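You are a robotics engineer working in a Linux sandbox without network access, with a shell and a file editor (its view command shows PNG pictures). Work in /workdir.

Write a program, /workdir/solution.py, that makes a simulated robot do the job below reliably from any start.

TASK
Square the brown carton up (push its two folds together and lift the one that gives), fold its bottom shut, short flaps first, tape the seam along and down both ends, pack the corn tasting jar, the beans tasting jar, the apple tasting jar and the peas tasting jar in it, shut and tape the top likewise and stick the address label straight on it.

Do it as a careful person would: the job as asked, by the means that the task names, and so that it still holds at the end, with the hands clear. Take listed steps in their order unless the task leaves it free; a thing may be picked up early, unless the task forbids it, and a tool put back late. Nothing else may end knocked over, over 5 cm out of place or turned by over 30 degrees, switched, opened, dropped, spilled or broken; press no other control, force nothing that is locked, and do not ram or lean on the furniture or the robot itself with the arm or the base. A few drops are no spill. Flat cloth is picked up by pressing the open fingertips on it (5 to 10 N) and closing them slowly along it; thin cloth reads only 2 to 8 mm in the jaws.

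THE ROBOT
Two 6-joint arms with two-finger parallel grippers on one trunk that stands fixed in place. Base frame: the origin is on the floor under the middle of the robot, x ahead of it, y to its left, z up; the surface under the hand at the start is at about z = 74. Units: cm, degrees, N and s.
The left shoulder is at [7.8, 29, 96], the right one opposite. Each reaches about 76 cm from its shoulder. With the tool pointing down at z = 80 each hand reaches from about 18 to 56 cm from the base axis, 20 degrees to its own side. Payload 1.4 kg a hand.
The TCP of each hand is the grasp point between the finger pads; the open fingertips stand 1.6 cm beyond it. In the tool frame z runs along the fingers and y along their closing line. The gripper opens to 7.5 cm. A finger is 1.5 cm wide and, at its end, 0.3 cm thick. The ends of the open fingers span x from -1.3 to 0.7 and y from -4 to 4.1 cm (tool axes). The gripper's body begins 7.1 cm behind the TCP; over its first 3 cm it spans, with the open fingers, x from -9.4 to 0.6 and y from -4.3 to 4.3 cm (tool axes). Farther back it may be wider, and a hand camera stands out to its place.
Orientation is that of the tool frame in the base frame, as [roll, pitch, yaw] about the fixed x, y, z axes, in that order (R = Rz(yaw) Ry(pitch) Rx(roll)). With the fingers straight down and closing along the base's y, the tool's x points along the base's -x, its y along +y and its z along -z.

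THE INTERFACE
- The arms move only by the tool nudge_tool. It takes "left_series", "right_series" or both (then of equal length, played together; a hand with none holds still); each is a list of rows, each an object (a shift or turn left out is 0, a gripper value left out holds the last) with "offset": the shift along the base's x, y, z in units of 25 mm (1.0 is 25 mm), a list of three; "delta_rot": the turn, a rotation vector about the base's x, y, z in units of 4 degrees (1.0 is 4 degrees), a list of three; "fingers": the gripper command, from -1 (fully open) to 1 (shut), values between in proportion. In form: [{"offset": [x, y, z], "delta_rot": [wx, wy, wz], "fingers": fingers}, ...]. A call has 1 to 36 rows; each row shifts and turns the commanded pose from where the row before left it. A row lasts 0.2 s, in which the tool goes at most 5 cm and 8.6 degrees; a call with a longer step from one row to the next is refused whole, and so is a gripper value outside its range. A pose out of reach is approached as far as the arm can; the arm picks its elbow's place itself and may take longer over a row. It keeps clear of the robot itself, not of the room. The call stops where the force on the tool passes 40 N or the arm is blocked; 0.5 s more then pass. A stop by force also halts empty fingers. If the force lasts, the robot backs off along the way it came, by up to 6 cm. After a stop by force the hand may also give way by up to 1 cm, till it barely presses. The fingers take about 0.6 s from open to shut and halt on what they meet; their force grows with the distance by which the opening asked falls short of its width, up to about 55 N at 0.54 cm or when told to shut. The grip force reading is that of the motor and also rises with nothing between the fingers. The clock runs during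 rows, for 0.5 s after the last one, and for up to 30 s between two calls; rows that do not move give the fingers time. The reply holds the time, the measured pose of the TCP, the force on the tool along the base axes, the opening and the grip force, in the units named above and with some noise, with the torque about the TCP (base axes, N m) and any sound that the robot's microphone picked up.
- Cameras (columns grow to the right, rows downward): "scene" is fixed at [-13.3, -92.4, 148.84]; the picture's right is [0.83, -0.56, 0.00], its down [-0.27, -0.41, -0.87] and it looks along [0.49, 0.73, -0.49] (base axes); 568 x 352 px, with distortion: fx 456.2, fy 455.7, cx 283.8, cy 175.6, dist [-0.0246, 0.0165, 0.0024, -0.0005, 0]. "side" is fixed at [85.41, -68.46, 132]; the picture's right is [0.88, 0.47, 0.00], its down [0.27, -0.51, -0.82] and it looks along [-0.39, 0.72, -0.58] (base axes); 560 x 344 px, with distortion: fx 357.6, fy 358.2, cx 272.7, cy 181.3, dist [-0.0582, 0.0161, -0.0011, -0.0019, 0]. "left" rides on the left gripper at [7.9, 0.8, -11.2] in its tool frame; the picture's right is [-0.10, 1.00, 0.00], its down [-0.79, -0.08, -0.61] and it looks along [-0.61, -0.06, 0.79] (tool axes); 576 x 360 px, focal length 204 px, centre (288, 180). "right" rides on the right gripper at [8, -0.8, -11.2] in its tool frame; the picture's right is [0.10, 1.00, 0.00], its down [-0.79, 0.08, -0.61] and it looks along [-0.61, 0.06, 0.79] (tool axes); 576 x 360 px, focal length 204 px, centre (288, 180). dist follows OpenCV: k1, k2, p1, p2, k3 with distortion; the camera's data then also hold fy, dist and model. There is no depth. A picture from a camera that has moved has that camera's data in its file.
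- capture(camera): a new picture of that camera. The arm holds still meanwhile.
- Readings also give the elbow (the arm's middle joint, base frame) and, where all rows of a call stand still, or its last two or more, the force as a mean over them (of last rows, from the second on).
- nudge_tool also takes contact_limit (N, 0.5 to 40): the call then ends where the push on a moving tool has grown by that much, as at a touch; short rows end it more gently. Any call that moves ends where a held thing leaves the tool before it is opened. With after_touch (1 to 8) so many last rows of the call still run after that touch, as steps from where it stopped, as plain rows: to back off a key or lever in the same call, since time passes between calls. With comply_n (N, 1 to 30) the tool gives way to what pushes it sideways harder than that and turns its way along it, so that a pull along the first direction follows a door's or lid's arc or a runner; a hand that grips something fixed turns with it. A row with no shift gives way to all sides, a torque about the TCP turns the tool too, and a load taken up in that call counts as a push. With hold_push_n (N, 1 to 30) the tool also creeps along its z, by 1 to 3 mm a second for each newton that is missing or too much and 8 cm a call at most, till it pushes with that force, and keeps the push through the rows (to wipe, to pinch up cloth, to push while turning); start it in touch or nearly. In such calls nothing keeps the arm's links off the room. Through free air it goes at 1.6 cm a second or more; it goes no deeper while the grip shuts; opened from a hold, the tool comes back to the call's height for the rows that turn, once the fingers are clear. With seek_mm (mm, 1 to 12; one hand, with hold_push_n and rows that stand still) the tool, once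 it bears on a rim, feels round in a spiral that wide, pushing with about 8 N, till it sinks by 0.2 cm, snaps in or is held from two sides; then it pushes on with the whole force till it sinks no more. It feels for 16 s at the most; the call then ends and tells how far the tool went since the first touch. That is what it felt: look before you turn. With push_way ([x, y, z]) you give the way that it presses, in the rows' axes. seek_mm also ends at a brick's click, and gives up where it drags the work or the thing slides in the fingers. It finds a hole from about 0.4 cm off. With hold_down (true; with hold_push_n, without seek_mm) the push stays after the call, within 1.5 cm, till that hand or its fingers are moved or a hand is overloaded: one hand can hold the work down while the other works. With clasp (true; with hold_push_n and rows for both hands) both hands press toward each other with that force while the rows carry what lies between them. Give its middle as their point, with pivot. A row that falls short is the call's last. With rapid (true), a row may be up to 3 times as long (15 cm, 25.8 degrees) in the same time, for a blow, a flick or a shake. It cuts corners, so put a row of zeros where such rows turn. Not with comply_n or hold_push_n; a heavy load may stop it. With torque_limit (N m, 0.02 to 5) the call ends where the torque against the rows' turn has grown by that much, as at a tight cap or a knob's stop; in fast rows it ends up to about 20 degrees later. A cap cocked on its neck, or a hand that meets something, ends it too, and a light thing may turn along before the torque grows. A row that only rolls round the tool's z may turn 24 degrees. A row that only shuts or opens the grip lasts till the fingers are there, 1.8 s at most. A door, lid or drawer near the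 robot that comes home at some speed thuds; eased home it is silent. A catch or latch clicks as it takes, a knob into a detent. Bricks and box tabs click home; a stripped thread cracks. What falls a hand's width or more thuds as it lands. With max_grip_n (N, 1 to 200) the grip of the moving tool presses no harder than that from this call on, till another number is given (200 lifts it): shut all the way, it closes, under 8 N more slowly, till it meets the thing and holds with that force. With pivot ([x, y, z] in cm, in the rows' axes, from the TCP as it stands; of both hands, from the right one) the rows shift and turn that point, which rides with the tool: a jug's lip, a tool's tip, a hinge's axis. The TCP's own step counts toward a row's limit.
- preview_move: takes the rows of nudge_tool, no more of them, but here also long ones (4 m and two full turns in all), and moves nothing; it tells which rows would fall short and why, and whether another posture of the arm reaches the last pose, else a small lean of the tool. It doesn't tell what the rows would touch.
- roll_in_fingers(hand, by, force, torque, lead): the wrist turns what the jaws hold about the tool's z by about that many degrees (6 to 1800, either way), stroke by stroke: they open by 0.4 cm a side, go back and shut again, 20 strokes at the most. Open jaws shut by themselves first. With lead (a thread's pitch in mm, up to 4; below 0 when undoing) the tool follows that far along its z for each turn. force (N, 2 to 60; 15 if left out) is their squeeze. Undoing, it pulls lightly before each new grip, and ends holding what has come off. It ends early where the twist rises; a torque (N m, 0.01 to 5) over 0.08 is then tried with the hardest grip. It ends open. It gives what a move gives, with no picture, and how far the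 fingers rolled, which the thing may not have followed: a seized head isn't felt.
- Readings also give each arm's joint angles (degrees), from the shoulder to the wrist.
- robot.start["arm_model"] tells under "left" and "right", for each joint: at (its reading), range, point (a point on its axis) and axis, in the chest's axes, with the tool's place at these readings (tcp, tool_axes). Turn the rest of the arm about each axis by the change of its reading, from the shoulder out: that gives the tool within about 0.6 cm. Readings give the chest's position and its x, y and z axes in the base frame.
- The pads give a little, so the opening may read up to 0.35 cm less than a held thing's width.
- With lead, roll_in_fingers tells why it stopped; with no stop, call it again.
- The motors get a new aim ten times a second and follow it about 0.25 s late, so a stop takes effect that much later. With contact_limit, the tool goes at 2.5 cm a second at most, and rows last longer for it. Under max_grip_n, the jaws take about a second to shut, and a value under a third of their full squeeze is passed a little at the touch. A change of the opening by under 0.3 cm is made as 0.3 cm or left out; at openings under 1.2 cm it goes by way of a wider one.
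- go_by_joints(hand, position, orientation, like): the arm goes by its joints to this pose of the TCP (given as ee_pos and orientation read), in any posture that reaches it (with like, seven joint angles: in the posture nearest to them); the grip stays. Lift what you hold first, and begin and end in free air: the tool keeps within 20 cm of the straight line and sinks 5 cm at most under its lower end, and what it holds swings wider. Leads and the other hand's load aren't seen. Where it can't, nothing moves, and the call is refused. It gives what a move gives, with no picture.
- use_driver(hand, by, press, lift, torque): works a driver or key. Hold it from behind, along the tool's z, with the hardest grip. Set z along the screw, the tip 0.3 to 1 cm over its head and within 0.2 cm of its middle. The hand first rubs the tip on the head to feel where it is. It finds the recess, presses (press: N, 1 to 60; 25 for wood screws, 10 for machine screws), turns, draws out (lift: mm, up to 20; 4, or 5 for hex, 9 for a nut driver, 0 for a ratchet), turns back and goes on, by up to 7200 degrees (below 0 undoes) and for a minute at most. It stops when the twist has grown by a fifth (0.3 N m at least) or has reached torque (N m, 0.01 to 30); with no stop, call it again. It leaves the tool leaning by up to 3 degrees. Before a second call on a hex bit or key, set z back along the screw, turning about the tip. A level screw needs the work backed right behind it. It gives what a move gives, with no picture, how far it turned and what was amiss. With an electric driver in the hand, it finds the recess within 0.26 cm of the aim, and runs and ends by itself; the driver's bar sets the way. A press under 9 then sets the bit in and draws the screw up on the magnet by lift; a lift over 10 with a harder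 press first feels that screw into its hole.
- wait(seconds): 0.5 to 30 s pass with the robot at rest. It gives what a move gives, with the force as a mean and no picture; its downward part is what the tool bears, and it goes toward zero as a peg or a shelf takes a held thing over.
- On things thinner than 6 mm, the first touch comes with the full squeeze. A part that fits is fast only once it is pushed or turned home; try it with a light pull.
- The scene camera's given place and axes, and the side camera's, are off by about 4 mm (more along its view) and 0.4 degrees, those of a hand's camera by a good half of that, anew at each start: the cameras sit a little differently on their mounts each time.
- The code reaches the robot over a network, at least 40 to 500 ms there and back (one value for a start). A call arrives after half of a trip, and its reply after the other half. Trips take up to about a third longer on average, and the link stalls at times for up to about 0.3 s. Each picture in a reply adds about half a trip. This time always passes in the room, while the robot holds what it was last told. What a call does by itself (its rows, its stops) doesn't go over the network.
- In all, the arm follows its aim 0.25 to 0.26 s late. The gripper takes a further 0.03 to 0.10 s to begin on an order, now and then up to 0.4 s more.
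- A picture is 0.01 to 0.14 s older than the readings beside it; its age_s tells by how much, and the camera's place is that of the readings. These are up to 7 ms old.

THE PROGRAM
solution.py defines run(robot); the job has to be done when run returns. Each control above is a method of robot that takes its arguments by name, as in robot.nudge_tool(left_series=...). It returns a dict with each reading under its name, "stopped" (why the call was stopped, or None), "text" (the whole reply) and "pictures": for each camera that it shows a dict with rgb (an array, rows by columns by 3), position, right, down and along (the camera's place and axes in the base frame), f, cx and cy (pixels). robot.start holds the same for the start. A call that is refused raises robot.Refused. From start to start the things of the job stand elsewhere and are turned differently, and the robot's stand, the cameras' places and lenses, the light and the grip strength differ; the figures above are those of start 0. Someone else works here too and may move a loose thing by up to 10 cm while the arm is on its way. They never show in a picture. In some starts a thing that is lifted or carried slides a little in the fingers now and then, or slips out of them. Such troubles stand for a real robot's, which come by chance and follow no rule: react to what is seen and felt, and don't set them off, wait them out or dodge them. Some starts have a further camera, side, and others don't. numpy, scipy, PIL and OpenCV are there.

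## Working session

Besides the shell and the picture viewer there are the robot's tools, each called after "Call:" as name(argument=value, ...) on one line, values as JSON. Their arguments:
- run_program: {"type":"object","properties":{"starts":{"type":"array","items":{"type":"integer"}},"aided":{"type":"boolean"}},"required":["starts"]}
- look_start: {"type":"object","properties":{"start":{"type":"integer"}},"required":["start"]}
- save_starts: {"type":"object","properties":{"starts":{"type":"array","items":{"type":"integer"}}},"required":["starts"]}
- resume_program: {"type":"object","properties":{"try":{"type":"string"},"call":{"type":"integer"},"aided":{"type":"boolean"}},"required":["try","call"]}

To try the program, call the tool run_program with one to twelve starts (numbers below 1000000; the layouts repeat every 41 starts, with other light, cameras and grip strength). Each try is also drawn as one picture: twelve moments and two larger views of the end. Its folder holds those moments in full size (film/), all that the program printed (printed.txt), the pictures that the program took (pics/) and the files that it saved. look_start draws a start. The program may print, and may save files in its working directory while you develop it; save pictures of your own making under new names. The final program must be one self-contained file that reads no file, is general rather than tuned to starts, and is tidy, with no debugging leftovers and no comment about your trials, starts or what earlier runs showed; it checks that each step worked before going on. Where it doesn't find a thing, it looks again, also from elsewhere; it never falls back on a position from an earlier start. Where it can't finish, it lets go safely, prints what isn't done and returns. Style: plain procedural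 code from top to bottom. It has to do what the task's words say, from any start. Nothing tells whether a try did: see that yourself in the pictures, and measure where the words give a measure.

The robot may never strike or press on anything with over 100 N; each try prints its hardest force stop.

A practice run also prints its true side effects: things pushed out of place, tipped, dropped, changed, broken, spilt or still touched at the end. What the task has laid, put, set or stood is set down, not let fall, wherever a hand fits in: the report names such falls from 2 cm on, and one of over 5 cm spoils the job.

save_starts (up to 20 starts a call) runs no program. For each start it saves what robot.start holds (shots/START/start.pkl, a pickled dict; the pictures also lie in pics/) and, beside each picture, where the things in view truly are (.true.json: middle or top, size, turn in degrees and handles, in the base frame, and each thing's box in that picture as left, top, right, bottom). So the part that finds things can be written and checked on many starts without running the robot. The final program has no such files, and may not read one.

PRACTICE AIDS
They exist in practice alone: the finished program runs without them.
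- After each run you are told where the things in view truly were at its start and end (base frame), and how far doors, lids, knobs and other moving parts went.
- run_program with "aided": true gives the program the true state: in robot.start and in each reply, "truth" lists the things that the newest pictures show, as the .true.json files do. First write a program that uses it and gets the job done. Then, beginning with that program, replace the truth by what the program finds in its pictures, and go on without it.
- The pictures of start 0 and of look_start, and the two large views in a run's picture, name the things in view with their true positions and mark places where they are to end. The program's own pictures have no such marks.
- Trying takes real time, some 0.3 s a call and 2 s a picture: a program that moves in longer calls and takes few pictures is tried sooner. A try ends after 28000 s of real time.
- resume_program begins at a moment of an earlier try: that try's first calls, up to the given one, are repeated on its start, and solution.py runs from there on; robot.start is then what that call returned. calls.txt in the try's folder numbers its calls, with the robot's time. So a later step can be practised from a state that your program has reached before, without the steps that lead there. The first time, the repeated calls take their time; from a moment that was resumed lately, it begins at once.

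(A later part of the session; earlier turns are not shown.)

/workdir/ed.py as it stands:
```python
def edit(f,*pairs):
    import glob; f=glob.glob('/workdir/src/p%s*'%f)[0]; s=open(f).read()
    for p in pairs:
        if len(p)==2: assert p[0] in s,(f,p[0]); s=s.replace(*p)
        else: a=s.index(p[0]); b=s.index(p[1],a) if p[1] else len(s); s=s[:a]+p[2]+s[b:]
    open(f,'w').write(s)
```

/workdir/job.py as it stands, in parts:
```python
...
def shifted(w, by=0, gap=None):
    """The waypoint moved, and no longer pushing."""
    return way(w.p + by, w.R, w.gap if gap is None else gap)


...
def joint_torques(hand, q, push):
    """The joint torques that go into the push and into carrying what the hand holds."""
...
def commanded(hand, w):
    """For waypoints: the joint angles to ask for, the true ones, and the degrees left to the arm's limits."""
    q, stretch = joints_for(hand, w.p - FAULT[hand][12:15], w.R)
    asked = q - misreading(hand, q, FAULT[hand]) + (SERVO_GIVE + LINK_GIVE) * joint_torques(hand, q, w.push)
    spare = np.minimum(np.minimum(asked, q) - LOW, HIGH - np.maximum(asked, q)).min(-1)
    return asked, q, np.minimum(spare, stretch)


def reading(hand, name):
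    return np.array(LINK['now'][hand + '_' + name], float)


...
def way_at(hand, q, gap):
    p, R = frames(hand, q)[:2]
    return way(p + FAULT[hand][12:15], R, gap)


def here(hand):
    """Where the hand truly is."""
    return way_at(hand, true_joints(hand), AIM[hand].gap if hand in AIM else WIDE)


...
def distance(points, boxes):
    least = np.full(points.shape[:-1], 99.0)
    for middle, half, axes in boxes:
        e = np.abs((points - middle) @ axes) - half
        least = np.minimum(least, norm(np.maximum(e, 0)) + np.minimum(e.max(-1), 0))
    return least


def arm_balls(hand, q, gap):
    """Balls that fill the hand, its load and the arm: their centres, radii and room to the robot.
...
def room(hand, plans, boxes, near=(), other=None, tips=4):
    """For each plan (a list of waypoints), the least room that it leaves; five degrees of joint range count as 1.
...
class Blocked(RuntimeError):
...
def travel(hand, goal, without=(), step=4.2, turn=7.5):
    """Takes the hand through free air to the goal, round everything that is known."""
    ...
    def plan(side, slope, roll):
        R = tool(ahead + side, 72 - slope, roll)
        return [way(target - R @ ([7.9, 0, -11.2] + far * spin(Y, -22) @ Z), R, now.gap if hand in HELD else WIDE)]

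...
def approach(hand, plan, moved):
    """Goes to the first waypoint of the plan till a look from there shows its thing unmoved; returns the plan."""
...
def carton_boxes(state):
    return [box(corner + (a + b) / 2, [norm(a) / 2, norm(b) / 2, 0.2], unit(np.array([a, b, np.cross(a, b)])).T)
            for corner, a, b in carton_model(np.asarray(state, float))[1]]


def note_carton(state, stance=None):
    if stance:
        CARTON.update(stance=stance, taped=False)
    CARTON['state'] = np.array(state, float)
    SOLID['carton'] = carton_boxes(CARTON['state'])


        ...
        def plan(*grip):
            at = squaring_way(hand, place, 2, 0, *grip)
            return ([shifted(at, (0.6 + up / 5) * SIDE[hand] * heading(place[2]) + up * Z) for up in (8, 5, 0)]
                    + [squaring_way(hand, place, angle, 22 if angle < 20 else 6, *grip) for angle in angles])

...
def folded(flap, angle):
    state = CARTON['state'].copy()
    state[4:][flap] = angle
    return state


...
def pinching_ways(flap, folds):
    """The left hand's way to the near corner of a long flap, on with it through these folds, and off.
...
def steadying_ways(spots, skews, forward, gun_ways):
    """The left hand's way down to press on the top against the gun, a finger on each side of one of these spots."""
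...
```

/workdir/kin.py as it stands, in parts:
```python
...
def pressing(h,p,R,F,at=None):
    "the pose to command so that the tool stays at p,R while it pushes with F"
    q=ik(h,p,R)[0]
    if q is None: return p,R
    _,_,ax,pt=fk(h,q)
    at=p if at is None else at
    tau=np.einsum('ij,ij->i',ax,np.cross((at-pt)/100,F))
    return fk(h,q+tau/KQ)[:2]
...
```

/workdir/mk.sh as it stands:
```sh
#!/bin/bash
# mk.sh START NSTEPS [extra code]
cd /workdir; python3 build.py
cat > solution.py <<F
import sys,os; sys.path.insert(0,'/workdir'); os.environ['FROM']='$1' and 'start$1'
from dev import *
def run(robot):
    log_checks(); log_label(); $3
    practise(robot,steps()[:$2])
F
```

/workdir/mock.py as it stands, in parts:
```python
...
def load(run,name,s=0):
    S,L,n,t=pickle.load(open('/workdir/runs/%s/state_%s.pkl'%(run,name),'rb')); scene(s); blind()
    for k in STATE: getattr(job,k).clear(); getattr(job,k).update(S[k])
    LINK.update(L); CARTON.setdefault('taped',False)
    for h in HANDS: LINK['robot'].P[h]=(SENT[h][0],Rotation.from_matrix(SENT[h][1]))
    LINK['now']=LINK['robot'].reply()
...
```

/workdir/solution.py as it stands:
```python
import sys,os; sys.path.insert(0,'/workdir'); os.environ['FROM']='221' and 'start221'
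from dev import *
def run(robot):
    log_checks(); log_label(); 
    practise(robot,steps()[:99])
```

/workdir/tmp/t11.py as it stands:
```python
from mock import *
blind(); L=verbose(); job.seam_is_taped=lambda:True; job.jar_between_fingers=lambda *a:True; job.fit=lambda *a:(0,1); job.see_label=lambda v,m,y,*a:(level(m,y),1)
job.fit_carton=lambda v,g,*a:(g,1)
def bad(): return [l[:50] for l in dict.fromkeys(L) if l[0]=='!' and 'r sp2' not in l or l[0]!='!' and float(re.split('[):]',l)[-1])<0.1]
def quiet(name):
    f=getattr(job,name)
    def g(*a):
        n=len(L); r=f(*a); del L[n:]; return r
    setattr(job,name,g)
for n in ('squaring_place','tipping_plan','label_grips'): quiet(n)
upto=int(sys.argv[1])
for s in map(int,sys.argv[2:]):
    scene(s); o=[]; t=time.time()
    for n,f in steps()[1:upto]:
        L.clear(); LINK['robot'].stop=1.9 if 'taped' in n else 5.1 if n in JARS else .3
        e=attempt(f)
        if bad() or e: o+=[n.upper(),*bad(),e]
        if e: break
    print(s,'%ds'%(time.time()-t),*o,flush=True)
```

```bash
cd /workdir; cat > tmp/g5.py <<'E'
from replay import *
for run,F,T in (('145_start225',(-10,5,20),(-.8,2.9,-.8)),('145_start223',(-6,3,16),(-.7,2.1,-.6)),('145_start230',(-7,5,16),(-.7,1.9,-.8)),('145_start228',(0,0,0),(0,0,0)),('145_start231',(0,0,0),(0,0,0))):
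    load(run,'short2'); W=pinching_ways(LEFT,[24,48,65,42]); w=W[5]; _,q,sp=commanded('left',w)
    print(run,'q',q.round(),'tq',joint_torques('left',q,np.r_[F,T]).round(1),'z',w.R[:,2].round(2))
    A=arm_balls('left',q,0)
    for name,b in list(SOLID.items())+[('body',BODY),('shut',carton_boxes(folded(LEFT,65)))]:
        d=(distance(A[0],b)-A[1])[4:]
        if d.min()<2.5: print('   ',name,d.argmin()+4,d.min().round(1),A[0][d.argmin()+4].round(1))
E
./py tmp/g5.py; grep -h crease_long_flap runs/145_start228/trace.txt runs/145_start231/trace.txt | tr -s ' ' | grep " l " | awk 'NR%3==2'
```

```text
145_start225 q [ 66.  53. 103. -46. 149. -50.] tq [ 3.  -8.2 -2.6 -1.2  0.2  0.2] z [ 0.98 -0.1  -0.18]
    carton 19 -0.5 [ 33.3 -15.7  88.2]
    shut 19 -0.5 [ 33.3 -15.7  88.2]
145_start223 q [ 67.  48. 114. -51. 150. -49.] tq [ 1.8 -6.3 -2.3 -1.2  0.1  0.1] z [ 0.98 -0.09 -0.18]
    carton 19 -0.5 [ 32.4 -12.7  88.2]
    body 35 2.5 [19.9 -1.9 92.7]
    shut 19 -0.5 [ 32.4 -12.7  88.2]
145_start230 q [ 67.  46. 117. -53. 150. -49.] tq [ 1.6 -6.  -1.6 -1.1  0.3  0.1] z [ 0.98 -0.09 -0.18]
    carton 19 -0.6 [ 32.5 -11.7  88.2]
    body 35 2.5 [19.9 -1.  92.7]
    shut 19 -0.6 [ 32.5 -11.7  88.2]
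145_start228 q [ 66.  47. 116. -52. 149. -49.] tq [0. 0. 0. 0. 0. 0.] z [ 0.98 -0.09 -0.18]
    carton 19 -0.3 [ 31.9 -11.8  88.2]
    body 35 2.0 [19.2 -1.  92.6]
    shut 19 -0.3 [ 31.9 -11.8  88.2]
145_start231 q [ 68.  47. 115. -51. 151. -48.] tq [0. 0. 0. 0. 0. 0.] z [ 0.98 -0.09 -0.18]
    carton 19 -0.2 [ 32.4 -12.2  88.2]
    body 35 2.5 [19.8 -1.5 92.7]
    shut 4 -0.3 [36.8 -5.  86.4]
143 crease_long_flap l tip[37.7 -5.3 92.4] d[-0.1 -0.8 0.6] F[-1 2 5] T[-0.4 0.5 -0. ] w0.3
157 crease_long_flap l tip[ 35.9 -11.9 93. ] d[ 0.3 -0.4 0.4] F[ 0 -1 4] T[ 0.2 -0.1 -0.1] w0.3
512 crease_long_flap l tip[39.7 -5. 85. ] d[-0.1 -0.3 -0.1] F[-1 1 4] T[-0. 0.2 0.1] w0.3
526 crease_long_flap l tip[ 38. -12.1 85.9] d[ 0.1 -0.3 -0. ] F[-3 2 5] T[ 0.1 -0.4 0.2] w0.3
134 crease_long_flap l tip[37.7 -4.6 92.6] d[-0.1 -0.5 0.8] F[-3 2 8] T[-0.3 1. -0.3] w0.3
152 crease_long_flap l tip[ 35.5 -11.6 92.9] d[ 0.2 -0.2 0.3] F[-2 0 5] T[ 0.3 -0.3 0.2] w0.3
511 crease_long_flap l tip[40.3 -5.1 85.1] d[-0.3 0.1 0. ] F[-1 0 4] T[-0. 0.4 0.2] w0.3
529 crease_long_flap l tip[ 38.4 -12.7 86.1] d[-0.1 0. 0.2] F[ 1 -2 3] T[ 0.3 0.2 -0. ] w0.3
```

```bash
cd /workdir; cat > tmp/g5.py <<'E'
from replay import *
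c0=job.choose
def ch(hand,plan,options,boxes,**k):
    options=list(options); r=c0(hand,plan,options,boxes,**k); print(' chosen',r[0]); out=[]
    for o in options:
        if o[0] in(50,60): continue
        W=plan(*o); A=arm_balls('left',commanded('left',W[5])[1],0); d=(distance(A[0],carton_boxes(CARTON['state'])[3*(4-FL)+1:][:1]+carton_boxes(CARTON['state'])[6:7])-A[1])[4:].min()
        out.append('%s %.1f/%.1f'%(o,room(hand,[W],boxes,other=k['other'])[0],d))
    print('  ',*out); return r
job.choose=ch
for run,st in (('145_start225','short2'),('145_start230','short2'),('145_start228','short2'),('145_start221','short'),('145_start229','short')):
    load(run,st); print(run,st); FL=LEFT; pinching_ways(LEFT,[24,48,65,42])
    note_carton(folded([FAR,NEAR,LEFT],[85,85,30])); AIM['right']=way_at('right',PARK['right'],7); FL=RIGHT; pinching_ways(RIGHT,[24,40,47,32])
E
./py tmp/g5.py
```

```text
145_start225 short2
 chosen (65, 7.8)
   (45, 6) -2.9/-1.5 (45, 7.8) -1.9/-1.5 (55, 6) -2.6/-1.4 (55, 7.8) -0.8/-1.4 (65, 6) -1.9/-1.3 (65, 7.8) -0.1/-0.5
 chosen (45, 6)
   (45, 6) 6.4/0.3 (45, 7.8) 5.1/0.3 (55, 6) 3.3/0.2 (55, 7.8) 2.4/0.6 (65, 6) 1.3/0.2 (65, 7.8) -0.2/0.5
145_start230 short2
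 chosen (65, 7.8)
   (45, 6) -2.8/-1.6 (45, 7.8) -1.3/-1.5 (55, 6) -2.0/-1.5 (55, 7.8) -0.3/-1.5 (65, 6) -1.3/-1.3 (65, 7.8) 0.3/-0.6
 chosen (45, 6)
   (45, 6) 5.4/0.3 (45, 7.8) 4.0/0.3 (55, 6) 2.7/0.2 (55, 7.8) 2.0/0.6 (65, 6) 0.0/0.2 (65, 7.8) -1.1/0.5
145_start228 short2
 chosen (65, 7.8)
   (45, 6) -3.1/-1.4 (45, 7.8) -1.7/-1.2 (55, 6) -2.0/-1.2 (55, 7.8) -0.3/-1.2 (65, 6) -1.2/-1.5 (65, 7.8) 0.5/-0.3
 chosen (45, 6)
   (45, 6) 5.5/0.3 (45, 7.8) 4.1/0.3 (55, 6) 2.6/0.2 (55, 7.8) 1.8/0.5 (65, 6) 0.1/0.2 (65, 7.8) -1.3/0.5
145_start221 short
 chosen (65, 7.8)
   (45, 6) -2.8/-1.8 (45, 7.8) -1.3/-1.2 (55, 6) -1.9/-1.2 (55, 7.8) -0.3/-1.2 (65, 6) -1.2/-1.0 (65, 7.8) 0.4/-0.5
 chosen (45, 6)
   (45, 6) 7.9/0.3 (45, 7.8) 6.8/0.3 (55, 6) 6.1/0.2 (55, 7.8) 5.0/0.6 (65, 6) 4.2/0.2 (65, 7.8) 3.3/0.5
145_start229 short
 chosen (65, 7.8)
   (45, 6) -2.9/-1.7 (45, 7.8) -2.0/-1.3 (55, 6) -2.6/-1.3 (55, 7.8) -1.4/-1.3 (65, 6) -2.2/-1.1 (65, 7.8) -0.7/-0.9
 chosen (45, 6)
   (45, 6) 9.0/0.3 (45, 7.8) 7.9/0.4 (55, 6) 7.0/0.2 (55, 7.8) 6.0/0.6 (65, 6) 4.8/0.4 (65, 7.8) 4.2/0.6
```

```bash
cd /workdir; ./py - <<'E'
from ed import edit
edit(6,("[24, 48, 65, 42]","[24, 48, 63, 42]"))
edit(5,("""    for up in (2.7, 2, 1.3, 0.6):
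        go('right', shifted(down, up * Z), step=0.6)
        if here('right').p[2] - AIM['right'].p[2] > 0.45:
""","""    for up in np.arange(2.7, 0.3, -0.45):
        go('right', shifted(down, up * Z), step=0.6)
        if here('right').p[2] - AIM['right'].p[2] > 0.45 or reading('right', 'force')[2] > 7:
"""))
edit(8,("def stop_steadying():","""def steady_carton(above, touching, pressing):
    travel('left', above)
    go('left', touching, step=0.5)
    for share in (0.65, 0.82, 1):
        go('left', pressing._replace(push=share * pressing.push), step=0.35)
        if reading('left', 'force')[2] > 27:
            break


def stop_steadying():"""),
("""    steady = approach('left', lambda: steadying_ways(product((-3, -4.5, -6), [0]), range(-50, 1, 10), 3, first), see_from_here)
    go('left', *steady[1:], step=0.5)
""","""    spots = list(product((-3, -4.5, -6), [0]))
    steady_carton(*approach('left', lambda: steadying_ways(spots, range(-50, 1, 10), 3, first), see_from_here))
"""),
("""    steady = steadying_ways(product((1, 3, 5), (2, 3.5)), range(-80, 1, 10), -3, last)
    travel('left', steady[0])
    go('left', steady[1], step=1.5)
    go('left', steady[2], step=0.35)
""","""    steady_carton(*steadying_ways(product((1, 3, 5), (2, 3.5)), range(-80, 1, 10), -3, last))
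"""))
E
./mk.sh "" 99; timeout 200 ./py tmp/t11.py 99 27 | tail -5
```

```text
2382 lines
27 23s
```

Call:
run_program(starts=[232,233,234,235,236,237,238,240,244], aided=true)

```text
start 232: the program ran to its end; ended at 463 s after 275 calls; force stops 0; side effects: none; picture: runs/148_start232/film.png
truly, at the start (base frame, cm): brown carton middle [44.5, -13.0, 74.2], turned -109.0 degrees; corn tasting jar middle [40.3, 25.3, 77.9], turned -180.0 degrees; brown carton inside top [40.7, -11.7, 81.1], turned -109.0 degrees; beans tasting jar middle [31.3, 25.2, 77.9], turned -180.0 degrees; apple tasting jar middle [40.4, 16.7, 77.9], turned -180.0 degrees; peas tasting jar middle [31.4, 16.6, 77.9], turned -180.0 degrees; address label middle [52.4, 11.5, 81.5], turned -105.0 degrees; tasting jar board middle [35.8, 20.9, 74.4], turned -180.0 degrees; brown carton left bottom flap middle [38.2, -7.9, 74.8], turned to 0.0 degrees (shut 90.0, open 0.0); brown carton front bottom flap middle [36.9, -10.3, 74.2], turned to 0.0 degrees (shut 90.0, open 0.0); brown carton left wall middle [45.4, -10.4, 74.8], turned to 2.0 degrees (shut 90.0, open 0.0); brown carton back bottom flap middle [32.4, -23.1, 75.0], turned to 0.0 degrees (shut 90.0, open 0.0); brown carton right bottom flap middle [31.8, -25.8, 74.4], turned to -0.0 degrees (shut 90.0, open 0.0); brown carton back wall middle [39.9, -25.7, 75.0], turned to 178.0 degrees (shut 90.0, open 0.0); brown carton left top flap middle [52.6, -13.0, 74.8], turned to 0.0 degrees (shut 90.0, open 0.0); brown carton front top flap middle [52.0, -15.7, 74.2], turned to 0.0 degrees (shut 90.0, open 0.0)
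truly, at the end (base frame, cm): brown carton middle [43.5, -2.2, 85.4], turned -173.0 degrees; corn tasting jar middle [40.3, 25.3, 77.9], turned -180.0 degrees; brown carton inside top [44.3, -9.1, 89.4], turned -173.0 degrees; beans tasting jar middle [31.3, 25.2, 77.9], turned -180.0 degrees; apple tasting jar middle [40.4, 16.7, 77.9], turned -180.0 degrees; peas tasting jar middle [31.4, 16.6, 77.9], turned -180.0 degrees; address label middle [52.4, 11.5, 81.5], turned -105.0 degrees; red tape gun middle [43.5, -40.0, 78.9], turned 37.0 degrees; tasting jar board middle [35.8, 20.9, 74.4], turned -180.0 degrees; black hose plug middle [55.2, 25.9, 75.6], turned -34.0 degrees; black hose plug middle [55.0, 29.7, 75.6], turned 38.0 degrees; yellow hose plug middle [54.9, 33.5, 75.6], turned -11.0 degrees; yellow hose plug middle [54.7, 37.3, 75.6], turned 15.0 degrees; label feeder middle [55.6, 10.6, 77.7], turned -105.0 degrees; brown carton front bottom flap middle [43.9, -5.6, 89.9], turned to 90.4 degrees (shut 90.0, open 0.0); brown carton back wall middle [45.2, -16.0, 85.4], turned to 90.2 degrees (shut 90.0, open 0.0)
truly, parts that move: brown carton left bottom flap turns from 90 (shut) to 0 (open) degrees: 0 at the start, 0 to 107.2 on the way, 90 at the end; brown carton front bottom flap turns from 90 (shut) to 0 (open) degrees: 0 at the start, 0 to 90.4 on the way, 90.4 at the end; brown carton left wall turns from 90 (shut) to 0 (open) degrees: 2 at the start, 2 to 135 on the way, 89.8 at the end; brown carton back bottom flap turns from 90 (shut) to 0 (open) degrees: 0 at the start, -9.5 to 90.4 on the way, 90.3 at the end; brown carton right bottom flap turns from 90 (shut) to 0 (open) degrees: -0 at the start, -0 to 99 on the way, 90 at the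 end; brown carton back wall turns from 90 (shut) to 0 (open) degrees: 178 at the start, 45 to 178 on the way, 90.2 at the end; brown carton left top flap turns from 90 (shut) to 0 (open) degrees: 0 at the start, 0 to 0.4 on the way, 0.4 at the end; brown carton front top flap turns from 90 (shut) to 0 (open) degrees: 0 at the start, -0.7 to 4.3 on the way, 3.9 at the end
FAILED taped n270 RuntimeError('the gun is lost from sight') tape_seam:2075 regain_gun:2067 look_again:1029

start 233: the program ran to its end; ended at 1220 s after 694 calls; force stops 0; side effects: none; picture: runs/148_start233/film.png
truly, at the start (base frame, cm): brown carton middle [42.3, -15.0, 74.2], turned -103.0 degrees; corn tasting jar middle [42.4, 22.1, 77.9], turned 168.0 degrees; brown carton inside top [38.4, -14.1, 81.1], turned -103.0 degrees; beans tasting jar middle [33.6, 24.0, 77.9], turned 168.0 degrees; apple tasting jar middle [40.5, 13.7, 77.9], turned 168.0 degrees; peas tasting jar middle [31.7, 15.6, 77.9], turned 168.0 degrees; address label middle [53.0, 6.2, 81.5], turned -121.0 degrees; tasting jar board middle [37.0, 18.9, 74.4], turned 168.0 degrees; brown carton left bottom flap middle [35.5, -10.6, 74.8], turned to 0.0 degrees (shut 90.0, open 0.0); brown carton front bottom flap middle [34.5, -13.2, 74.2], turned to 0.0 degrees (shut 90.0, open 0.0); brown carton left wall middle [42.9, -12.3, 74.8], turned to 2.0 degrees (shut 90.0, open 0.0); brown carton back bottom flap middle [31.4, -26.3, 75.0], turned to 0.0 degrees (shut 90.0, open 0.0); brown carton back wall middle [39.2, -28.2, 75.0], turned to 178.0 degrees (shut 90.0, open 0.0); brown carton left top flap middle [50.3, -14.1, 74.8], turned to 0.0 degrees (shut 90.0, open 0.0); brown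 carton front top flap middle [50.1, -16.8, 74.2], turned to 0.0 degrees (shut 90.0, open 0.0); label feeder middle [55.8, 4.5, 77.7], turned -121.0 degrees
truly, at the end (base frame, cm): brown carton middle [48.8, -21.1, 78.7], turned -175.0 degrees; address label middle [47.9, -10.8, 83.5], turned -84.0 degrees; brown carton right top flap middle [41.9, -14.7, 82.9], turned to 89.9 degrees (shut 90.0, open 0.0); brown carton front top flap middle [48.5, -17.7, 83.3], turned to 90.2 degrees (shut 90.0, open 0.0); brown carton back top flap middle [47.8, -10.7, 83.3], turned to 90.3 degrees (shut 90.0, open 0.0); brown carton left top flap middle [54.4, -13.6, 82.9], turned to 89.9 degrees (shut 90.0, open 0.0); brown carton right wall middle [38.5, -15.0, 78.7], turned to 89.8 degrees (shut 90.0, open 0.0); brown carton back wall middle [47.5, -7.3, 78.7], turned to 90.2 degrees (shut 90.0, open 0.0); brown carton left wall middle [57.8, -13.3, 78.7], turned to 89.8 degrees (shut 90.0, open 0.0); tasting jar board middle [37.0, 18.9, 74.4], turned 168.0 degrees; label feeder middle [55.8, 4.5, 77.7], turned -121.0 degrees; black hose plug middle [57.9, 22.4, 75.6], turned -43.0 degrees; black hose plug middle [58.4, 26.2, 75.6], turned 30.0 degrees; yellow hose plug middle [58.8, 30.0, 75.6], turned -20.0 degrees; carton leaflet middle [78.3, -18.1, 87.3], turned -93.0 degrees; yellow hose plug middle [59.2, 33.8, 75.6], turned 7.0 degrees
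truly, parts that move: brown carton left bottom flap turns from 90 (shut) to 0 (open) degrees: 0 at the start, 0 to 103.7 on the way, 89.6 at the end; brown carton front bottom flap turns from 90 (shut) to 0 (open) degrees: 0 at the start, 0 to 90.4 on the way, 90 at the end; brown carton left wall turns from 90 (shut) to 0 (open) degrees: 2 at the start, 2 to 135 on the way, 89.8 at the end; brown carton back bottom flap turns from 90 (shut) to 0 (open) degrees: 0 at the start, -21.9 to 90.4 on the way, 90 at the end; brown carton back wall turns from 90 (shut) to 0 (open) degrees: 178 at the start, 45 to 178 on the way, 90.2 at the end; brown carton left top flap turns from 90 (shut) to 0 (open) degrees: 0 at the start, 0 to 105.7 on the way, 89.9 at the end; brown carton front top flap turns from 90 (shut) to 0 (open) degrees: 0 at the start, -2 to 90.4 on the way, 90.2 at the end; brown carton back top flap turns from 90 (shut) to 0 (open) degrees: 0 at the start, -0.4 to 90.4 on the way, 90.3 at the end
done

start 234: the program ran to its end; ended at 655 s after 412 calls; force stops 0; side effects: none; picture: runs/148_start234/film.png
truly, at the start (base frame, cm): brown carton middle [37.2, -9.8, 74.2], turned -95.0 degrees; corn tasting jar middle [41.4, 12.2, 77.9], turned 106.0 degrees; brown carton inside top [33.3, -9.4, 81.1], turned -95.0 degrees; beans tasting jar middle [38.9, 20.9, 77.9], turned 106.0 degrees; apple tasting jar middle [33.1, 9.9, 77.9], turned 106.0 degrees; peas tasting jar middle [30.6, 18.5, 77.9], turned 106.0 degrees; address label middle [51.6, 10.8, 81.5], turned -97.0 degrees; brown carton left bottom flap middle [29.9, -6.4, 74.8], turned to 0.0 degrees (shut 90.0, open 0.0); brown carton front bottom flap middle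 [29.3, -9.1, 74.2], turned to -0.0 degrees (shut 90.0, open 0.0); brown carton left wall middle [37.5, -7.0, 74.8], turned to 2.0 degrees (shut 90.0, open 0.0); brown carton back bottom flap middle [28.1, -22.5, 75.0], turned to 0.0 degrees (shut 90.0, open 0.0); tasting jar board middle [36.0, 15.4, 74.4], turned 106.0 degrees; brown carton left top flap middle [45.1, -7.7, 74.8], turned to 0.0 degrees (shut 90.0, open 0.0); brown carton back wall middle [36.0, -23.2, 75.0], turned to 178.0 degrees (shut 90.0, open 0.0); brown carton right bottom flap middle [28.2, -25.3, 74.4], turned to -0.0 degrees (shut 90.0, open 0.0); brown carton front top flap middle [45.2, -10.5, 74.2], turned to -0.0 degrees (shut 90.0, open 0.0)
truly, at the end (base frame, cm): brown carton middle [45.6, -23.8, 78.7], turned -175.0 degrees; corn tasting jar middle [48.3, -13.9, 77.8], turned -98.0 degrees; beans tasting jar middle [40.7, -14.4, 77.8], turned -79.0 degrees; apple tasting jar middle [38.4, 14.1, 77.9], turned 106.0 degrees; peas tasting jar middle [30.6, 18.5, 77.9], turned 106.0 degrees; address label middle [51.6, 10.8, 81.5], turned -97.0 degrees; tasting jar board middle [36.0, 15.4, 74.4], turned 106.0 degrees; label feeder middle [54.8, 10.4, 77.7], turned -97.0 degrees; brown carton back top flap middle [44.4, -10.1, 86.7], turned to 1.4 degrees (shut 90.0, open 0.0); brown carton back wall middle [44.4, -10.0, 78.7], turned to 90.2 degrees (shut 90.0, open 0.0); black hose plug middle [56.6, 24.1, 75.6], turned -44.0 degrees; brown carton back bottom flap middle [44.7, -13.4, 74.2], turned to 90.2 degrees (shut 90.0, open 0.0); brown carton right top flap middle [35.2, -17.8, 86.4], turned to -3.6 degrees (shut 90.0, open 0.0); black hose plug middle [57.0, 27.9, 75.6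], turned 29.0 degrees; brown carton right wall middle [35.4, -17.7, 78.7], turned to 89.8 degrees (shut 90.0, open 0.0); brown carton right bottom flap middle [38.8, -17.4, 74.6], turned to 89.9 degrees (shut 90.0, open 0.0)
truly, parts that move: brown carton left bottom flap turns from 90 (shut) to 0 (open) degrees: 0 at the start, 0 to 106.2 on the way, 89.9 at the end; brown carton front bottom flap turns from 90 (shut) to 0 (open) degrees: -0 at the start, -1.7 to 90.4 on the way, 90.2 at the end; brown carton left wall turns from 90 (shut) to 0 (open) degrees: 2 at the start, 2 to 135 on the way, 89.8 at the end; brown carton back bottom flap turns from 90 (shut) to 0 (open) degrees: 0 at the start, -22.6 to 90.4 on the way, 90.2 at the end; brown carton left top flap turns from 90 (shut) to 0 (open) degrees: 0 at the start, 0 to 2.2 on the way, 1.3 at the end; brown carton back wall turns from 90 (shut) to 0 (open) degrees: 178 at the start, 45 to 178 on the way, 90.2 at the end; brown carton right bottom flap turns from 90 (shut) to 0 (open) degrees: -0 at the start, -0 to 99.1 on the way, 89.9 at the end; brown carton front top flap turns from 90 (shut) to 0 (open) degrees: -0 at the start, -0.9 to 1.4 on the way, -0.6 at the end
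FAILED apple n407 RuntimeError("a place is out of the right hand's reach") pack_jar:2206 take_jar:2123 approach:1044 travel:434

start 235: the program ran to its end; ended at 1256 s after 746 calls; force stops 2, the hardest at 40 N; side effects: none; picture: runs/148_start235/film.png
truly, at the start (base frame, cm): brown carton middle [34.2, -11.2, 74.2], turned -40.0 degrees; corn tasting jar middle [22.2, 22.6, 77.9], turned -82.0 degrees; brown carton inside top [31.7, -14.2, 81.1], turned -40.0 degrees; beans tasting jar middle [23.4, 13.7, 77.9], turned -82.0 degrees; apple tasting jar middle [30.7, 23.8, 77.9], turned -82.0 degrees; peas tasting jar middle [32.0, 14.9, 77.9], turned -82.0 degrees; address label middle [43.2, 17.4, 81.5], turned -99.0 degrees; brown carton left wall middle [32.1, -9.4, 74.8], turned to 2.0 degrees (shut 90.0, open 0.0); brown carton left top flap middle [37.0, -3.5, 74.8], turned to 0.0 degrees (shut 90.0, open 0.0); tasting jar board middle [27.1, 18.7, 74.4], turned -82.0 degrees; brown carton left bottom flap middle [27.2, -15.2, 74.8], turned to 0.0 degrees (shut 90.0, open 0.0); label feeder middle [46.5, 16.9, 77.7], turned -99.0 degrees; brown carton front top flap middle [39.4, -5.0, 74.2], turned to 0.0 degrees (shut 90.0, open 0.0); black hose plug middle [47.4, 33.1, 75.6], turned -34.0 degrees; brown carton front bottom flap middle [29.1, -17.3, 74.2], turned to 0.0 degrees (shut 90.0, open 0.0); black hose plug middle [47.2, 36.9, 75.6], turned 39.0 degrees
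truly, at the end (base frame, cm): brown carton middle [45.6, -14.8, 78.7], turned -165.0 degrees; address label middle [43.2, -4.7, 83.5], turned -74.0 degrees; brown carton front top flap middle [44.7, -11.4, 83.3], turned to 90.3 degrees (shut 90.0, open 0.0); brown carton right top flap middle [37.8, -9.7, 82.9], turned to 89.9 degrees (shut 90.0, open 0.0); brown carton back top flap middle [42.9, -4.7, 83.3], turned to 90.3 degrees (shut 90.0, open 0.0); brown carton left top flap middle [49.8, -6.4, 82.9], turned to 89.9 degrees (shut 90.0, open 0.0); brown carton right wall middle [34.5, -10.6, 78.7], turned to 89.9 degrees (shut 90.0, open 0.0); brown carton back wall middle [42.0, -1.4, 78.7], turned to 90.1 degrees (shut 90.0, open 0.0); brown carton left wall middle [53.2, -5.5, 78.7], turned to 89.9 degrees (shut 90.0, open 0.0); tasting jar board middle [27.1, 18.7, 74.4], turned -82.0 degrees; label feeder middle [46.5, 16.9, 77.7], turned -99.0 degrees; black hose plug middle [47.4, 33.1, 75.6], turned -34.0 degrees; black hose plug middle [47.2, 36.9, 75.6], turned 39.0 degrees; yellow hose plug middle [47.0, 40.7, 75.6], turned -10.0 degrees; yellow hose plug middle [46.8, 44.5, 75.6], turned 16.0 degrees; black hose middle [57.7, 35.6, 75.3]
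truly, parts that move: brown carton left wall turns from 90 (shut) to 0 (open) degrees: 2 at the start, 2 to 135 on the way, 89.9 at the end; brown carton left top flap turns from 90 (shut) to 0 (open) degrees: 0 at the start, 0 to 105.7 on the way, 89.9 at the end; brown carton left bottom flap turns from 90 (shut) to 0 (open) degrees: 0 at the start, 0 to 107.9 on the way, 89.7 at the end; brown carton front top flap turns from 90 (shut) to 0 (open) degrees: 0 at the start, -2.7 to 90.4 on the way, 90.3 at the end; brown carton front bottom flap turns from 90 (shut) to 0 (open) degrees: 0 at the start, -0.5 to 90.4 on the way, 90 at the end; brown carton back bottom flap turns from 90 (shut) to 0 (open) degrees: 0 at the start, -20 to 90.4 on the way, 90 at the end; brown carton back wall turns from 90 (shut) to 0 (open) degrees: 178 at the start, 45 to 178 on the way, 90.1 at the end; brown carton back top flap turns from 90 (shut) to 0 (open) degrees: 0 at the start, 0 to 90.4 on the way, 90.3 at the end
done

start 236: the program ran to its end; ended at 1217 s after 699 calls; force stops 0; side effects: none; picture: runs/148_start236/film.png
truly, at the start (base frame, cm): corn tasting jar middle [41.9, 14.9, 77.9], turned 25.0 degrees; brown carton inside top [47.9, -4.6, 81.1], turned -115.0 degrees; beans tasting jar middle [50.1, 18.7, 77.9], turned 25.0 degrees; apple tasting jar middle [38.3, 22.7, 77.9], turned 25.0 degrees; peas tasting jar middle [46.5, 26.5, 77.9], turned 25.0 degrees; address label middle [60.8, 13.4, 81.5], turned -90.0 degrees; tasting jar board middle [44.2, 20.7, 74.4], turned 25.0 degrees; brown carton back bottom flap middle [38.6, -15.1, 75.0], turned to 0.0 degrees (shut 90.0, open 0.0); brown carton right bottom flap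 middle [37.8, -17.8, 74.4], turned to -0.0 degrees (shut 90.0, open 0.0); brown carton front bottom flap middle [44.3, -2.9, 74.2], turned to 0.0 degrees (shut 90.0, open 0.0); brown carton left bottom flap middle [45.8, -0.5, 74.8], turned to 0.0 degrees (shut 90.0, open 0.0); brown carton back wall middle [45.9, -18.5, 75.0], turned to 178.0 degrees (shut 90.0, open 0.0); brown carton right wall middle [44.8, -21.0, 74.4], turned to 2.0 degrees (shut 90.0, open 0.0); brown carton left wall middle [52.7, -3.7, 74.8], turned to 2.0 degrees (shut 90.0, open 0.0); label feeder middle [64.1, 13.4, 77.7], turned -90.0 degrees; black hose plug middle [64.5, 27.2, 75.6], turned -40.0 degrees
truly, at the end (base frame, cm): brown carton middle [46.4, -14.8, 78.7], turned -164.0 degrees; address label middle [43.8, -4.5, 83.5], turned -74.0 degrees; brown carton right top flap middle [38.4, -9.9, 82.9], turned to 90.0 degrees (shut 90.0, open 0.0); brown carton front top flap middle [45.4, -11.5, 83.3], turned to 90.3 degrees (shut 90.0, open 0.0); brown carton back top flap middle [43.5, -4.8, 83.3], turned to 90.3 degrees (shut 90.0, open 0.0); brown carton left top flap middle [50.4, -6.4, 82.9], turned to 90.0 degrees (shut 90.0, open 0.0); brown carton right wall middle [35.1, -10.8, 78.7], turned to 89.8 degrees (shut 90.0, open 0.0); brown carton back wall middle [42.5, -1.5, 78.7], turned to 90.2 degrees (shut 90.0, open 0.0); brown carton left wall middle [53.7, -5.4, 78.7], turned to 89.8 degrees (shut 90.0, open 0.0); tasting jar board middle [44.2, 20.7, 74.4], turned 25.0 degrees; label feeder middle [64.1, 13.4, 77.7], turned -90.0 degrees; black hose plug middle [64.5, 27.2, 75.6], turned -40.0 degrees; black hose plug middle [64.7, 31.0, 75.6], turned 32.0 degrees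; yellow hose plug middle [64.9, 34.8, 75.6], turned -17.0 degrees; yellow hose plug middle [65.2, 38.6, 75.6], turned 9.0 degrees; red tape gun middle [46.0, -49.1, 76.9], turned -10.0 degrees
truly, parts that move: brown carton back bottom flap turns from 90 (shut) to 0 (open) degrees: 0 at the start, -9.4 to 90.4 on the way, 90 at the end; brown carton right bottom flap turns from 90 (shut) to 0 (open) degrees: -0 at the start, -0 to 101.4 on the way, 89.7 at the end; brown carton front bottom flap turns from 90 (shut) to 0 (open) degrees: 0 at the start, 0 to 90.4 on the way, 90 at the end; brown carton left bottom flap turns from 90 (shut) to 0 (open) degrees: 0 at the start, 0 to 107.9 on the way, 89.7 at the end; brown carton back wall turns from 90 (shut) to 0 (open) degrees: 178 at the start, 45 to 178 on the way, 90.2 at the end; brown carton right wall turns from 90 (shut) to 0 (open) degrees: 2 at the start, 2 to 135 on the way, 89.8 at the end; brown carton left wall turns from 90 (shut) to 0 (open) degrees: 2 at the start, 2 to 135 on the way, 89.8 at the end; brown carton right top flap turns from 90 (shut) to 0 (open) degrees: -0 at the start, -18.1 to 99.1 on the way, 90 at the end
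done

start 237: the program ran to its end; ended at 1379 s after 692 calls; force stops 0; side effects: none; picture: runs/148_start237/film.png
truly, at the start (base frame, cm): brown carton middle [40.8, -7.4, 74.2], turned -97.0 degrees; corn tasting jar middle [37.1, 13.4, 77.9], turned -1.0 degrees; brown carton inside top [36.8, -6.9, 81.1], turned -97.0 degrees; beans tasting jar middle [46.1, 13.2, 77.9], turned -1.0 degrees; apple tasting jar middle [37.3, 22.0, 77.9], turned -1.0 degrees; peas tasting jar middle [46.3, 21.8, 77.9], turned -1.0 degrees; address label middle [58.7, 13.3, 81.5], turned -95.0 degrees; tasting jar board middle [41.7, 17.6, 74.4], turned -1.0 degrees; brown carton left bottom flap middle [33.5, -3.7, 74.8], turned to 0.0 degrees (shut 90.0, open 0.0); brown carton front bottom flap middle [32.8, -6.4, 74.2], turned to 0.0 degrees (shut 90.0, open 0.0); brown carton left wall middle [41.1, -4.6, 74.8], turned to 2.0 degrees (shut 90.0, open 0.0); brown carton back bottom flap middle [31.2, -19.8, 75.0], turned to 0.0 degrees (shut 90.0, open 0.0); brown carton right bottom flap middle [31.3, -22.6, 74.4], turned to -0.0 degrees (shut 90.0, open 0.0); brown carton back wall middle [39.1, -20.8, 75.0], turned to 178.0 degrees (shut 90.0, open 0.0); brown carton left top flap middle [48.7, -5.5, 74.8], turned to 0.0 degrees (shut 90.0, open 0.0); brown carton right wall middle [38.8, -23.5, 74.4], turned to 2.0 degrees (shut 90.0, open 0.0)
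truly, at the end (base frame, cm): brown carton middle [47.2, -14.6, 78.7], turned -164.0 degrees; address label middle [44.5, -4.8, 83.5], turned -74.0 degrees; brown carton right top flap middle [39.2, -9.6, 82.9], turned to 90.0 degrees (shut 90.0, open 0.0); brown carton front top flap middle [46.2, -11.3, 83.3], turned to 90.2 degrees (shut 90.0, open 0.0); brown carton back top flap middle [44.3, -4.6, 83.3], turned to 90.3 degrees (shut 90.0, open 0.0); brown carton left top flap middle [51.2, -6.2, 82.9], turned to 90.0 degrees (shut 90.0, open 0.0); brown carton right wall middle [35.9, -10.6, 78.7], turned to 89.8 degrees (shut 90.0, open 0.0); brown carton back wall middle [43.3, -1.2, 78.7], turned to 90.2 degrees (shut 90.0, open 0.0); brown carton left wall middle [54.5, -5.2, 78.7], turned to 89.8 degrees (shut 90.0, open 0.0); tasting jar board middle [41.7, 17.6, 74.4], turned -1.0 degrees; label feeder middle [62.0, 13.0, 77.7], turned -95.0 degrees; black hose plug middle [62.3, 31.6, 75.6], turned -43.0 degrees; black hose plug middle [62.7, 35.3, 75.6], turned 30.0 degrees; red tape gun middle [42.4, -43.6, 76.9], turned -19.0 degrees; yellow hose plug middle [63.1, 39.1, 75.6], turned -20.0 degrees; yellow hose plug middle [63.5, 42.9, 75.6], turned 7.0 degrees
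truly, parts that move: brown carton left bottom flap turns from 90 (shut) to 0 (open) degrees: 0 at the start, 0 to 105.7 on the way, 89.7 at the end; brown carton front bottom flap turns from 90 (shut) to 0 (open) degrees: 0 at the start, 0 to 90.4 on the way, 90 at the end; brown carton left wall turns from 90 (shut) to 0 (open) degrees: 2 at the start, 2 to 135 on the way, 89.8 at the end; brown carton back bottom flap turns from 90 (shut) to 0 (open) degrees: 0 at the start, -23.1 to 90.4 on the way, 90 at the end; brown carton right bottom flap turns from 90 (shut) to 0 (open) degrees: -0 at the start, -0 to 99.2 on the way, 89.7 at the end; brown carton back wall turns from 90 (shut) to 0 (open) degrees: 178 at the start, 45 to 178 on the way, 90.2 at the end; brown carton left top flap turns from 90 (shut) to 0 (open) degrees: 0 at the start, 0 to 105.7 on the way, 90 at the end; brown carton right wall turns from 90 (shut) to 0 (open) degrees: 2 at the start, 2 to 135 on the way, 89.8 at the end
done

start 238: the program ran to its end; ended at 1193 s after 732 calls; force stops 0; side effects: none; picture: runs/148_start238/film.png
truly, at the start (base frame, cm): brown carton middle [48.1, 0.0, 74.2], turned -119.0 degrees; corn tasting jar middle [30.9, 25.4, 77.9], turned -76.0 degrees; brown carton inside top [44.7, 1.9, 81.1], turned -119.0 degrees; beans tasting jar middle [33.0, 16.6, 77.9], turned -76.0 degrees; apple tasting jar middle [39.2, 27.4, 77.9], turned -76.0 degrees; peas tasting jar middle [41.4, 18.7, 77.9], turned -76.0 degrees; address label middle [53.5, 23.1, 81.5], turned -69.0 degrees; brown carton back bottom flap middle [34.6, -8.0, 75.0], turned to 0.0 degrees (shut 90.0, open 0.0); brown carton front bottom flap middle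 [41.1, 3.8, 74.2], turned to 0.0 degrees (shut 90.0, open 0.0); tasting jar board middle [36.1, 22.0, 74.4], turned -76.0 degrees; brown carton left bottom flap middle [42.8, 6.1, 74.8], turned to 0.0 degrees (shut 90.0, open 0.0); brown carton back wall middle [41.6, -11.8, 75.0], turned to 178.0 degrees (shut 90.0, open 0.0); brown carton right wall middle [40.2, -14.3, 74.4], turned to 2.0 degrees (shut 90.0, open 0.0); brown carton left wall middle [49.5, 2.4, 74.8], turned to 2.0 degrees (shut 90.0, open 0.0); brown carton back top flap middle [48.6, -15.7, 75.0], turned to 0.0 degrees (shut 90.0, open 0.0); label feeder middle [56.5, 24.3, 77.7], turned -69.0 degrees
truly, at the end (base frame, cm): brown carton middle [46.6, -14.5, 78.7], turned -163.0 degrees; address label middle [43.3, -4.5, 83.5], turned -74.0 degrees; brown carton right top flap middle [38.6, -9.6, 82.9], turned to 90.0 degrees (shut 90.0, open 0.0); brown carton front top flap middle [45.6, -11.2, 83.3], turned to 90.3 degrees (shut 90.0, open 0.0); brown carton back top flap middle [43.6, -4.5, 83.3], turned to 90.3 degrees (shut 90.0, open 0.0); brown carton left top flap middle [50.5, -6.1, 82.9], turned to 90.0 degrees (shut 90.0, open 0.0); brown carton right wall middle [35.3, -10.6, 78.7], turned to 89.8 degrees (shut 90.0, open 0.0); brown carton back wall middle [42.6, -1.2, 78.7], turned to 90.2 degrees (shut 90.0, open 0.0); brown carton left wall middle [53.8, -5.1, 78.7], turned to 89.8 degrees (shut 90.0, open 0.0); tasting jar board middle [36.1, 22.0, 74.4], turned -76.0 degrees; label feeder middle [56.5, 24.3, 77.7], turned -69.0 degrees; black hose plug middle [52.8, 40.6, 75.6], turned -30.0 degrees; black hose plug middle [52.3, 44.3, 75.6], turned 43.0 degrees; yellow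 hose plug middle [51.8, 48.1, 75.6], turned -6.0 degrees; red tape gun middle [52.6, -39.2, 76.9], turned -16.0 degrees; yellow hose plug middle [51.4, 51.9, 75.6], turned 20.0 degrees
truly, parts that move: brown carton back bottom flap turns from 90 (shut) to 0 (open) degrees: 0 at the start, -9.5 to 90.4 on the way, 90 at the end; brown carton front bottom flap turns from 90 (shut) to 0 (open) degrees: 0 at the start, 0 to 90.4 on the way, 90 at the end; brown carton left bottom flap turns from 90 (shut) to 0 (open) degrees: 0 at the start, 0 to 108.2 on the way, 89.7 at the end; brown carton back wall turns from 90 (shut) to 0 (open) degrees: 178 at the start, 45 to 178 on the way, 90.2 at the end; brown carton right wall turns from 90 (shut) to 0 (open) degrees: 2 at the start, 2 to 135 on the way, 89.8 at the end; brown carton left wall turns from 90 (shut) to 0 (open) degrees: 2 at the start, 2 to 135 on the way, 89.8 at the end; brown carton back top flap turns from 90 (shut) to 0 (open) degrees: 0 at the start, 0 to 90.4 on the way, 90.3 at the end; brown carton right top flap turns from 90 (shut) to 0 (open) degrees: -0 at the start, -17.7 to 99.1 on the way, 90 at the end
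done

start 240: the program ran to its end; ended at 1374 s after 689 calls; force stops 0; side effects: none; picture: runs/148_start240/film.png
truly, at the start (base frame, cm): corn tasting jar middle [46.0, 16.8, 77.9], turned 84.0 degrees; brown carton inside top [46.4, -16.9, 81.1], turned -70.0 degrees; beans tasting jar middle [46.9, 25.7, 77.9], turned 84.0 degrees; apple tasting jar middle [37.4, 17.6, 77.9], turned 84.0 degrees; peas tasting jar middle [38.3, 26.6, 77.9], turned 84.0 degrees; address label middle [57.9, 9.7, 81.5], turned -97.0 degrees; brown carton left bottom flap middle [42.0, -15.6, 74.8], turned to 0.0 degrees (shut 90.0, open 0.0); brown carton front bottom flap middle [42.6, -18.3, 74.2], turned to 0.0 degrees (shut 90.0, open 0.0); brown carton left wall middle [49.2, -13.0, 74.8], turned to 2.0 degrees (shut 90.0, open 0.0); tasting jar board middle [42.2, 21.7, 74.4], turned 84.0 degrees; brown carton left top flap middle [56.4, -10.4, 74.8], turned to 0.0 degrees (shut 90.0, open 0.0); brown carton front top flap middle [57.7, -12.9, 74.2], turned to 0.0 degrees (shut 90.0, open 0.0); brown carton back bottom flap middle [47.2, -31.0, 75.0], turned to 0.0 degrees (shut 90.0, open 0.0); brown carton back wall middle [54.7, -28.3, 75.0], turned to 178.0 degrees (shut 90.0, open 0.0); brown carton right bottom flap middle [48.5, -33.5, 74.4], turned to -0.0 degrees (shut 90.0, open 0.0); label feeder middle [61.2, 9.3, 77.7], turned -97.0 degrees
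truly, at the end (base frame, cm): brown carton middle [46.0, -14.2, 78.7], turned -163.0 degrees; address label middle [42.7, -4.3, 83.5], turned -73.0 degrees; brown carton right top flap middle [37.9, -9.4, 82.9], turned to 90.0 degrees (shut 90.0, open 0.0); brown carton front top flap middle [44.9, -10.9, 83.3], turned to 90.3 degrees (shut 90.0, open 0.0); brown carton back top flap middle [42.8, -4.3, 83.3], turned to 90.3 degrees (shut 90.0, open 0.0); brown carton left top flap middle [49.8, -5.7, 82.9], turned to 90.0 degrees (shut 90.0, open 0.0); brown carton right wall middle [34.6, -10.5, 78.7], turned to 89.8 degrees (shut 90.0, open 0.0); brown carton back wall middle [41.8, -1.0, 78.7], turned to 90.2 degrees (shut 90.0, open 0.0); brown carton left wall middle [53.1, -4.7, 78.7], turned to 89.8 degrees (shut 90.0, open 0.0); tasting jar board middle [42.2, 21.7, 74.4], turned 84.0 degrees; label feeder middle [61.2, 9.3, 77.7], turned -97.0 degrees; black hose plug middle [60.1, 27.7, 75.6], turned -35.0 degrees; black hose plug middle [60.0, 31.5, 75.6], turned 38.0 degrees; yellow hose plug middle [59.9, 35.3, 75.6], turned -12.0 degrees; yellow hose plug middle [59.8, 39.1, 75.6], turned 15.0 degrees
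truly, parts that move: brown carton left bottom flap turns from 90 (shut) to 0 (open) degrees: 0 at the start, 0 to 105.5 on the way, 89.7 at the end; brown carton front bottom flap turns from 90 (shut) to 0 (open) degrees: 0 at the start, 0 to 90.4 on the way, 90 at the end; brown carton left wall turns from 90 (shut) to 0 (open) degrees: 2 at the start, 2 to 135 on the way, 89.8 at the end; brown carton left top flap turns from 90 (shut) to 0 (open) degrees: 0 at the start, 0 to 105.7 on the way, 90 at the end; brown carton front top flap turns from 90 (shut) to 0 (open) degrees: 0 at the start, -13.9 to 90.4 on the way, 90.3 at the end; brown carton back bottom flap turns from 90 (shut) to 0 (open) degrees: 0 at the start, -20.3 to 90.4 on the way, 90 at the end; brown carton back wall turns from 90 (shut) to 0 (open) degrees: 178 at the start, 45 to 178 on the way, 90.2 at the end; brown carton right bottom flap turns from 90 (shut) to 0 (open) degrees: -0 at the start, -0 to 96.8 on the way, 89.6 at the end
done

start 244: the program ran to its end; ended at 765 s after 475 calls; force stops 0; side effects: none; picture: runs/148_start244/film.png
truly, at the start (base frame, cm): brown carton middle [37.8, -8.1, 74.2], turned -41.0 degrees; corn tasting jar middle [23.2, 21.0, 77.9], turned 16.0 degrees; brown carton inside top [35.2, -11.1, 81.1], turned -41.0 degrees; beans tasting jar middle [31.8, 23.6, 77.9], turned 16.0 degrees; apple tasting jar middle [20.8, 29.3, 77.9], turned 16.0 degrees; peas tasting jar middle [29.4, 31.8, 77.9], turned 16.0 degrees; address label middle [47.1, 18.7, 81.5], turned -60.0 degrees; brown carton left wall middle [35.8, -6.3, 74.8], turned to 2.0 degrees (shut 90.0, open 0.0); tasting jar board middle [26.3, 26.4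, 74.4], turned 16.0 degrees; brown carton left bottom flap middle [30.7, -12.0, 74.8], turned to 0.0 degrees (shut 90.0, open 0.0); brown carton left top flap middle [40.8, -0.6, 74.8], turned to 0.0 degrees (shut 90.0, open 0.0); brown carton front bottom flap middle [32.5, -14.2, 74.2], turned to 0.0 degrees (shut 90.0, open 0.0); black hose plug middle [47.3, 38.0, 75.6], turned -32.0 degrees; brown carton front top flap middle [43.1, -2.1, 74.2], turned to 0.0 degrees (shut 90.0, open 0.0); black hose plug middle [47.0, 41.8, 75.6], turned 41.0 degrees; yellow hose plug middle [46.7, 45.6, 75.6], turned -9.0 degrees
truly, at the end (base frame, cm): brown carton middle [46.6, -23.2, 78.7], turned -176.0 degrees; corn tasting jar middle [49.5, -12.9, 77.8], turned -176.0 degrees; brown carton inside top [46.0, -16.3, 74.8], turned -176.0 degrees; beans tasting jar middle [41.7, -13.7, 77.8], turned -156.0 degrees; apple tasting jar middle [20.8, 29.3, 77.9], turned 16.0 degrees; peas tasting jar middle [49.9, -19.3, 77.8], turned 2.0 degrees; address label middle [47.1, 18.7, 81.5], turned -60.0 degrees; tasting jar board middle [26.3, 26.4, 74.4], turned 16.0 degrees; brown carton front top flap middle [46.6, -23.3, 86.7], turned to -0.9 degrees (shut 90.0, open 0.0); red tape gun middle [42.7, -41.5, 76.9], turned -1.0 degrees; brown carton right top flap middle [36.1, -17.1, 86.3], turned to -3.7 degrees (shut 90.0, open 0.0); brown carton right wall middle [36.4, -17.0, 78.7], turned to 89.8 degrees (shut 90.0, open 0.0); black hose plug middle [47.3, 38.0, 75.6], turned -32.0 degrees; black hose plug middle [47.0, 41.8, 75.6], turned 41.0 degrees; label feeder middle [50.0, 20.3, 77.7], turned -60.0 degrees; brown carton right bottom flap middle [39.8, -16.8,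 74.6], turned to 89.9 degrees (shut 90.0, open 0.0)
truly, parts that move: brown carton left wall turns from 90 (shut) to 0 (open) degrees: 2 at the start, 2 to 135 on the way, 89.8 at the end; brown carton left bottom flap turns from 90 (shut) to 0 (open) degrees: 0 at the start, 0 to 105.9 on the way, 89.8 at the end; brown carton left top flap turns from 90 (shut) to 0 (open) degrees: 0 at the start, 0 to 2.3 on the way, 0.9 at the end; brown carton front bottom flap turns from 90 (shut) to 0 (open) degrees: 0 at the start, -0.9 to 90.4 on the way, 90.2 at the end; brown carton front top flap turns from 90 (shut) to 0 (open) degrees: 0 at the start, -1 to 3.3 on the way, -0.9 at the end; brown carton back bottom flap turns from 90 (shut) to 0 (open) degrees: 0 at the start, -20.4 to 90.4 on the way, 90.2 at the end; brown carton back wall turns from 90 (shut) to 0 (open) degrees: 178 at the start, 45 to 178 on the way, 90.2 at the end; brown carton back top flap turns from 90 (shut) to 0 (open) degrees: -0.1 at the start, -1.3 to 1.7 on the way, 1.3 at the end
FAILED peas n470 RuntimeError('the apple jar is not gripped') pack_jar:2205 relay_jar:2169 take_jar:2130
```

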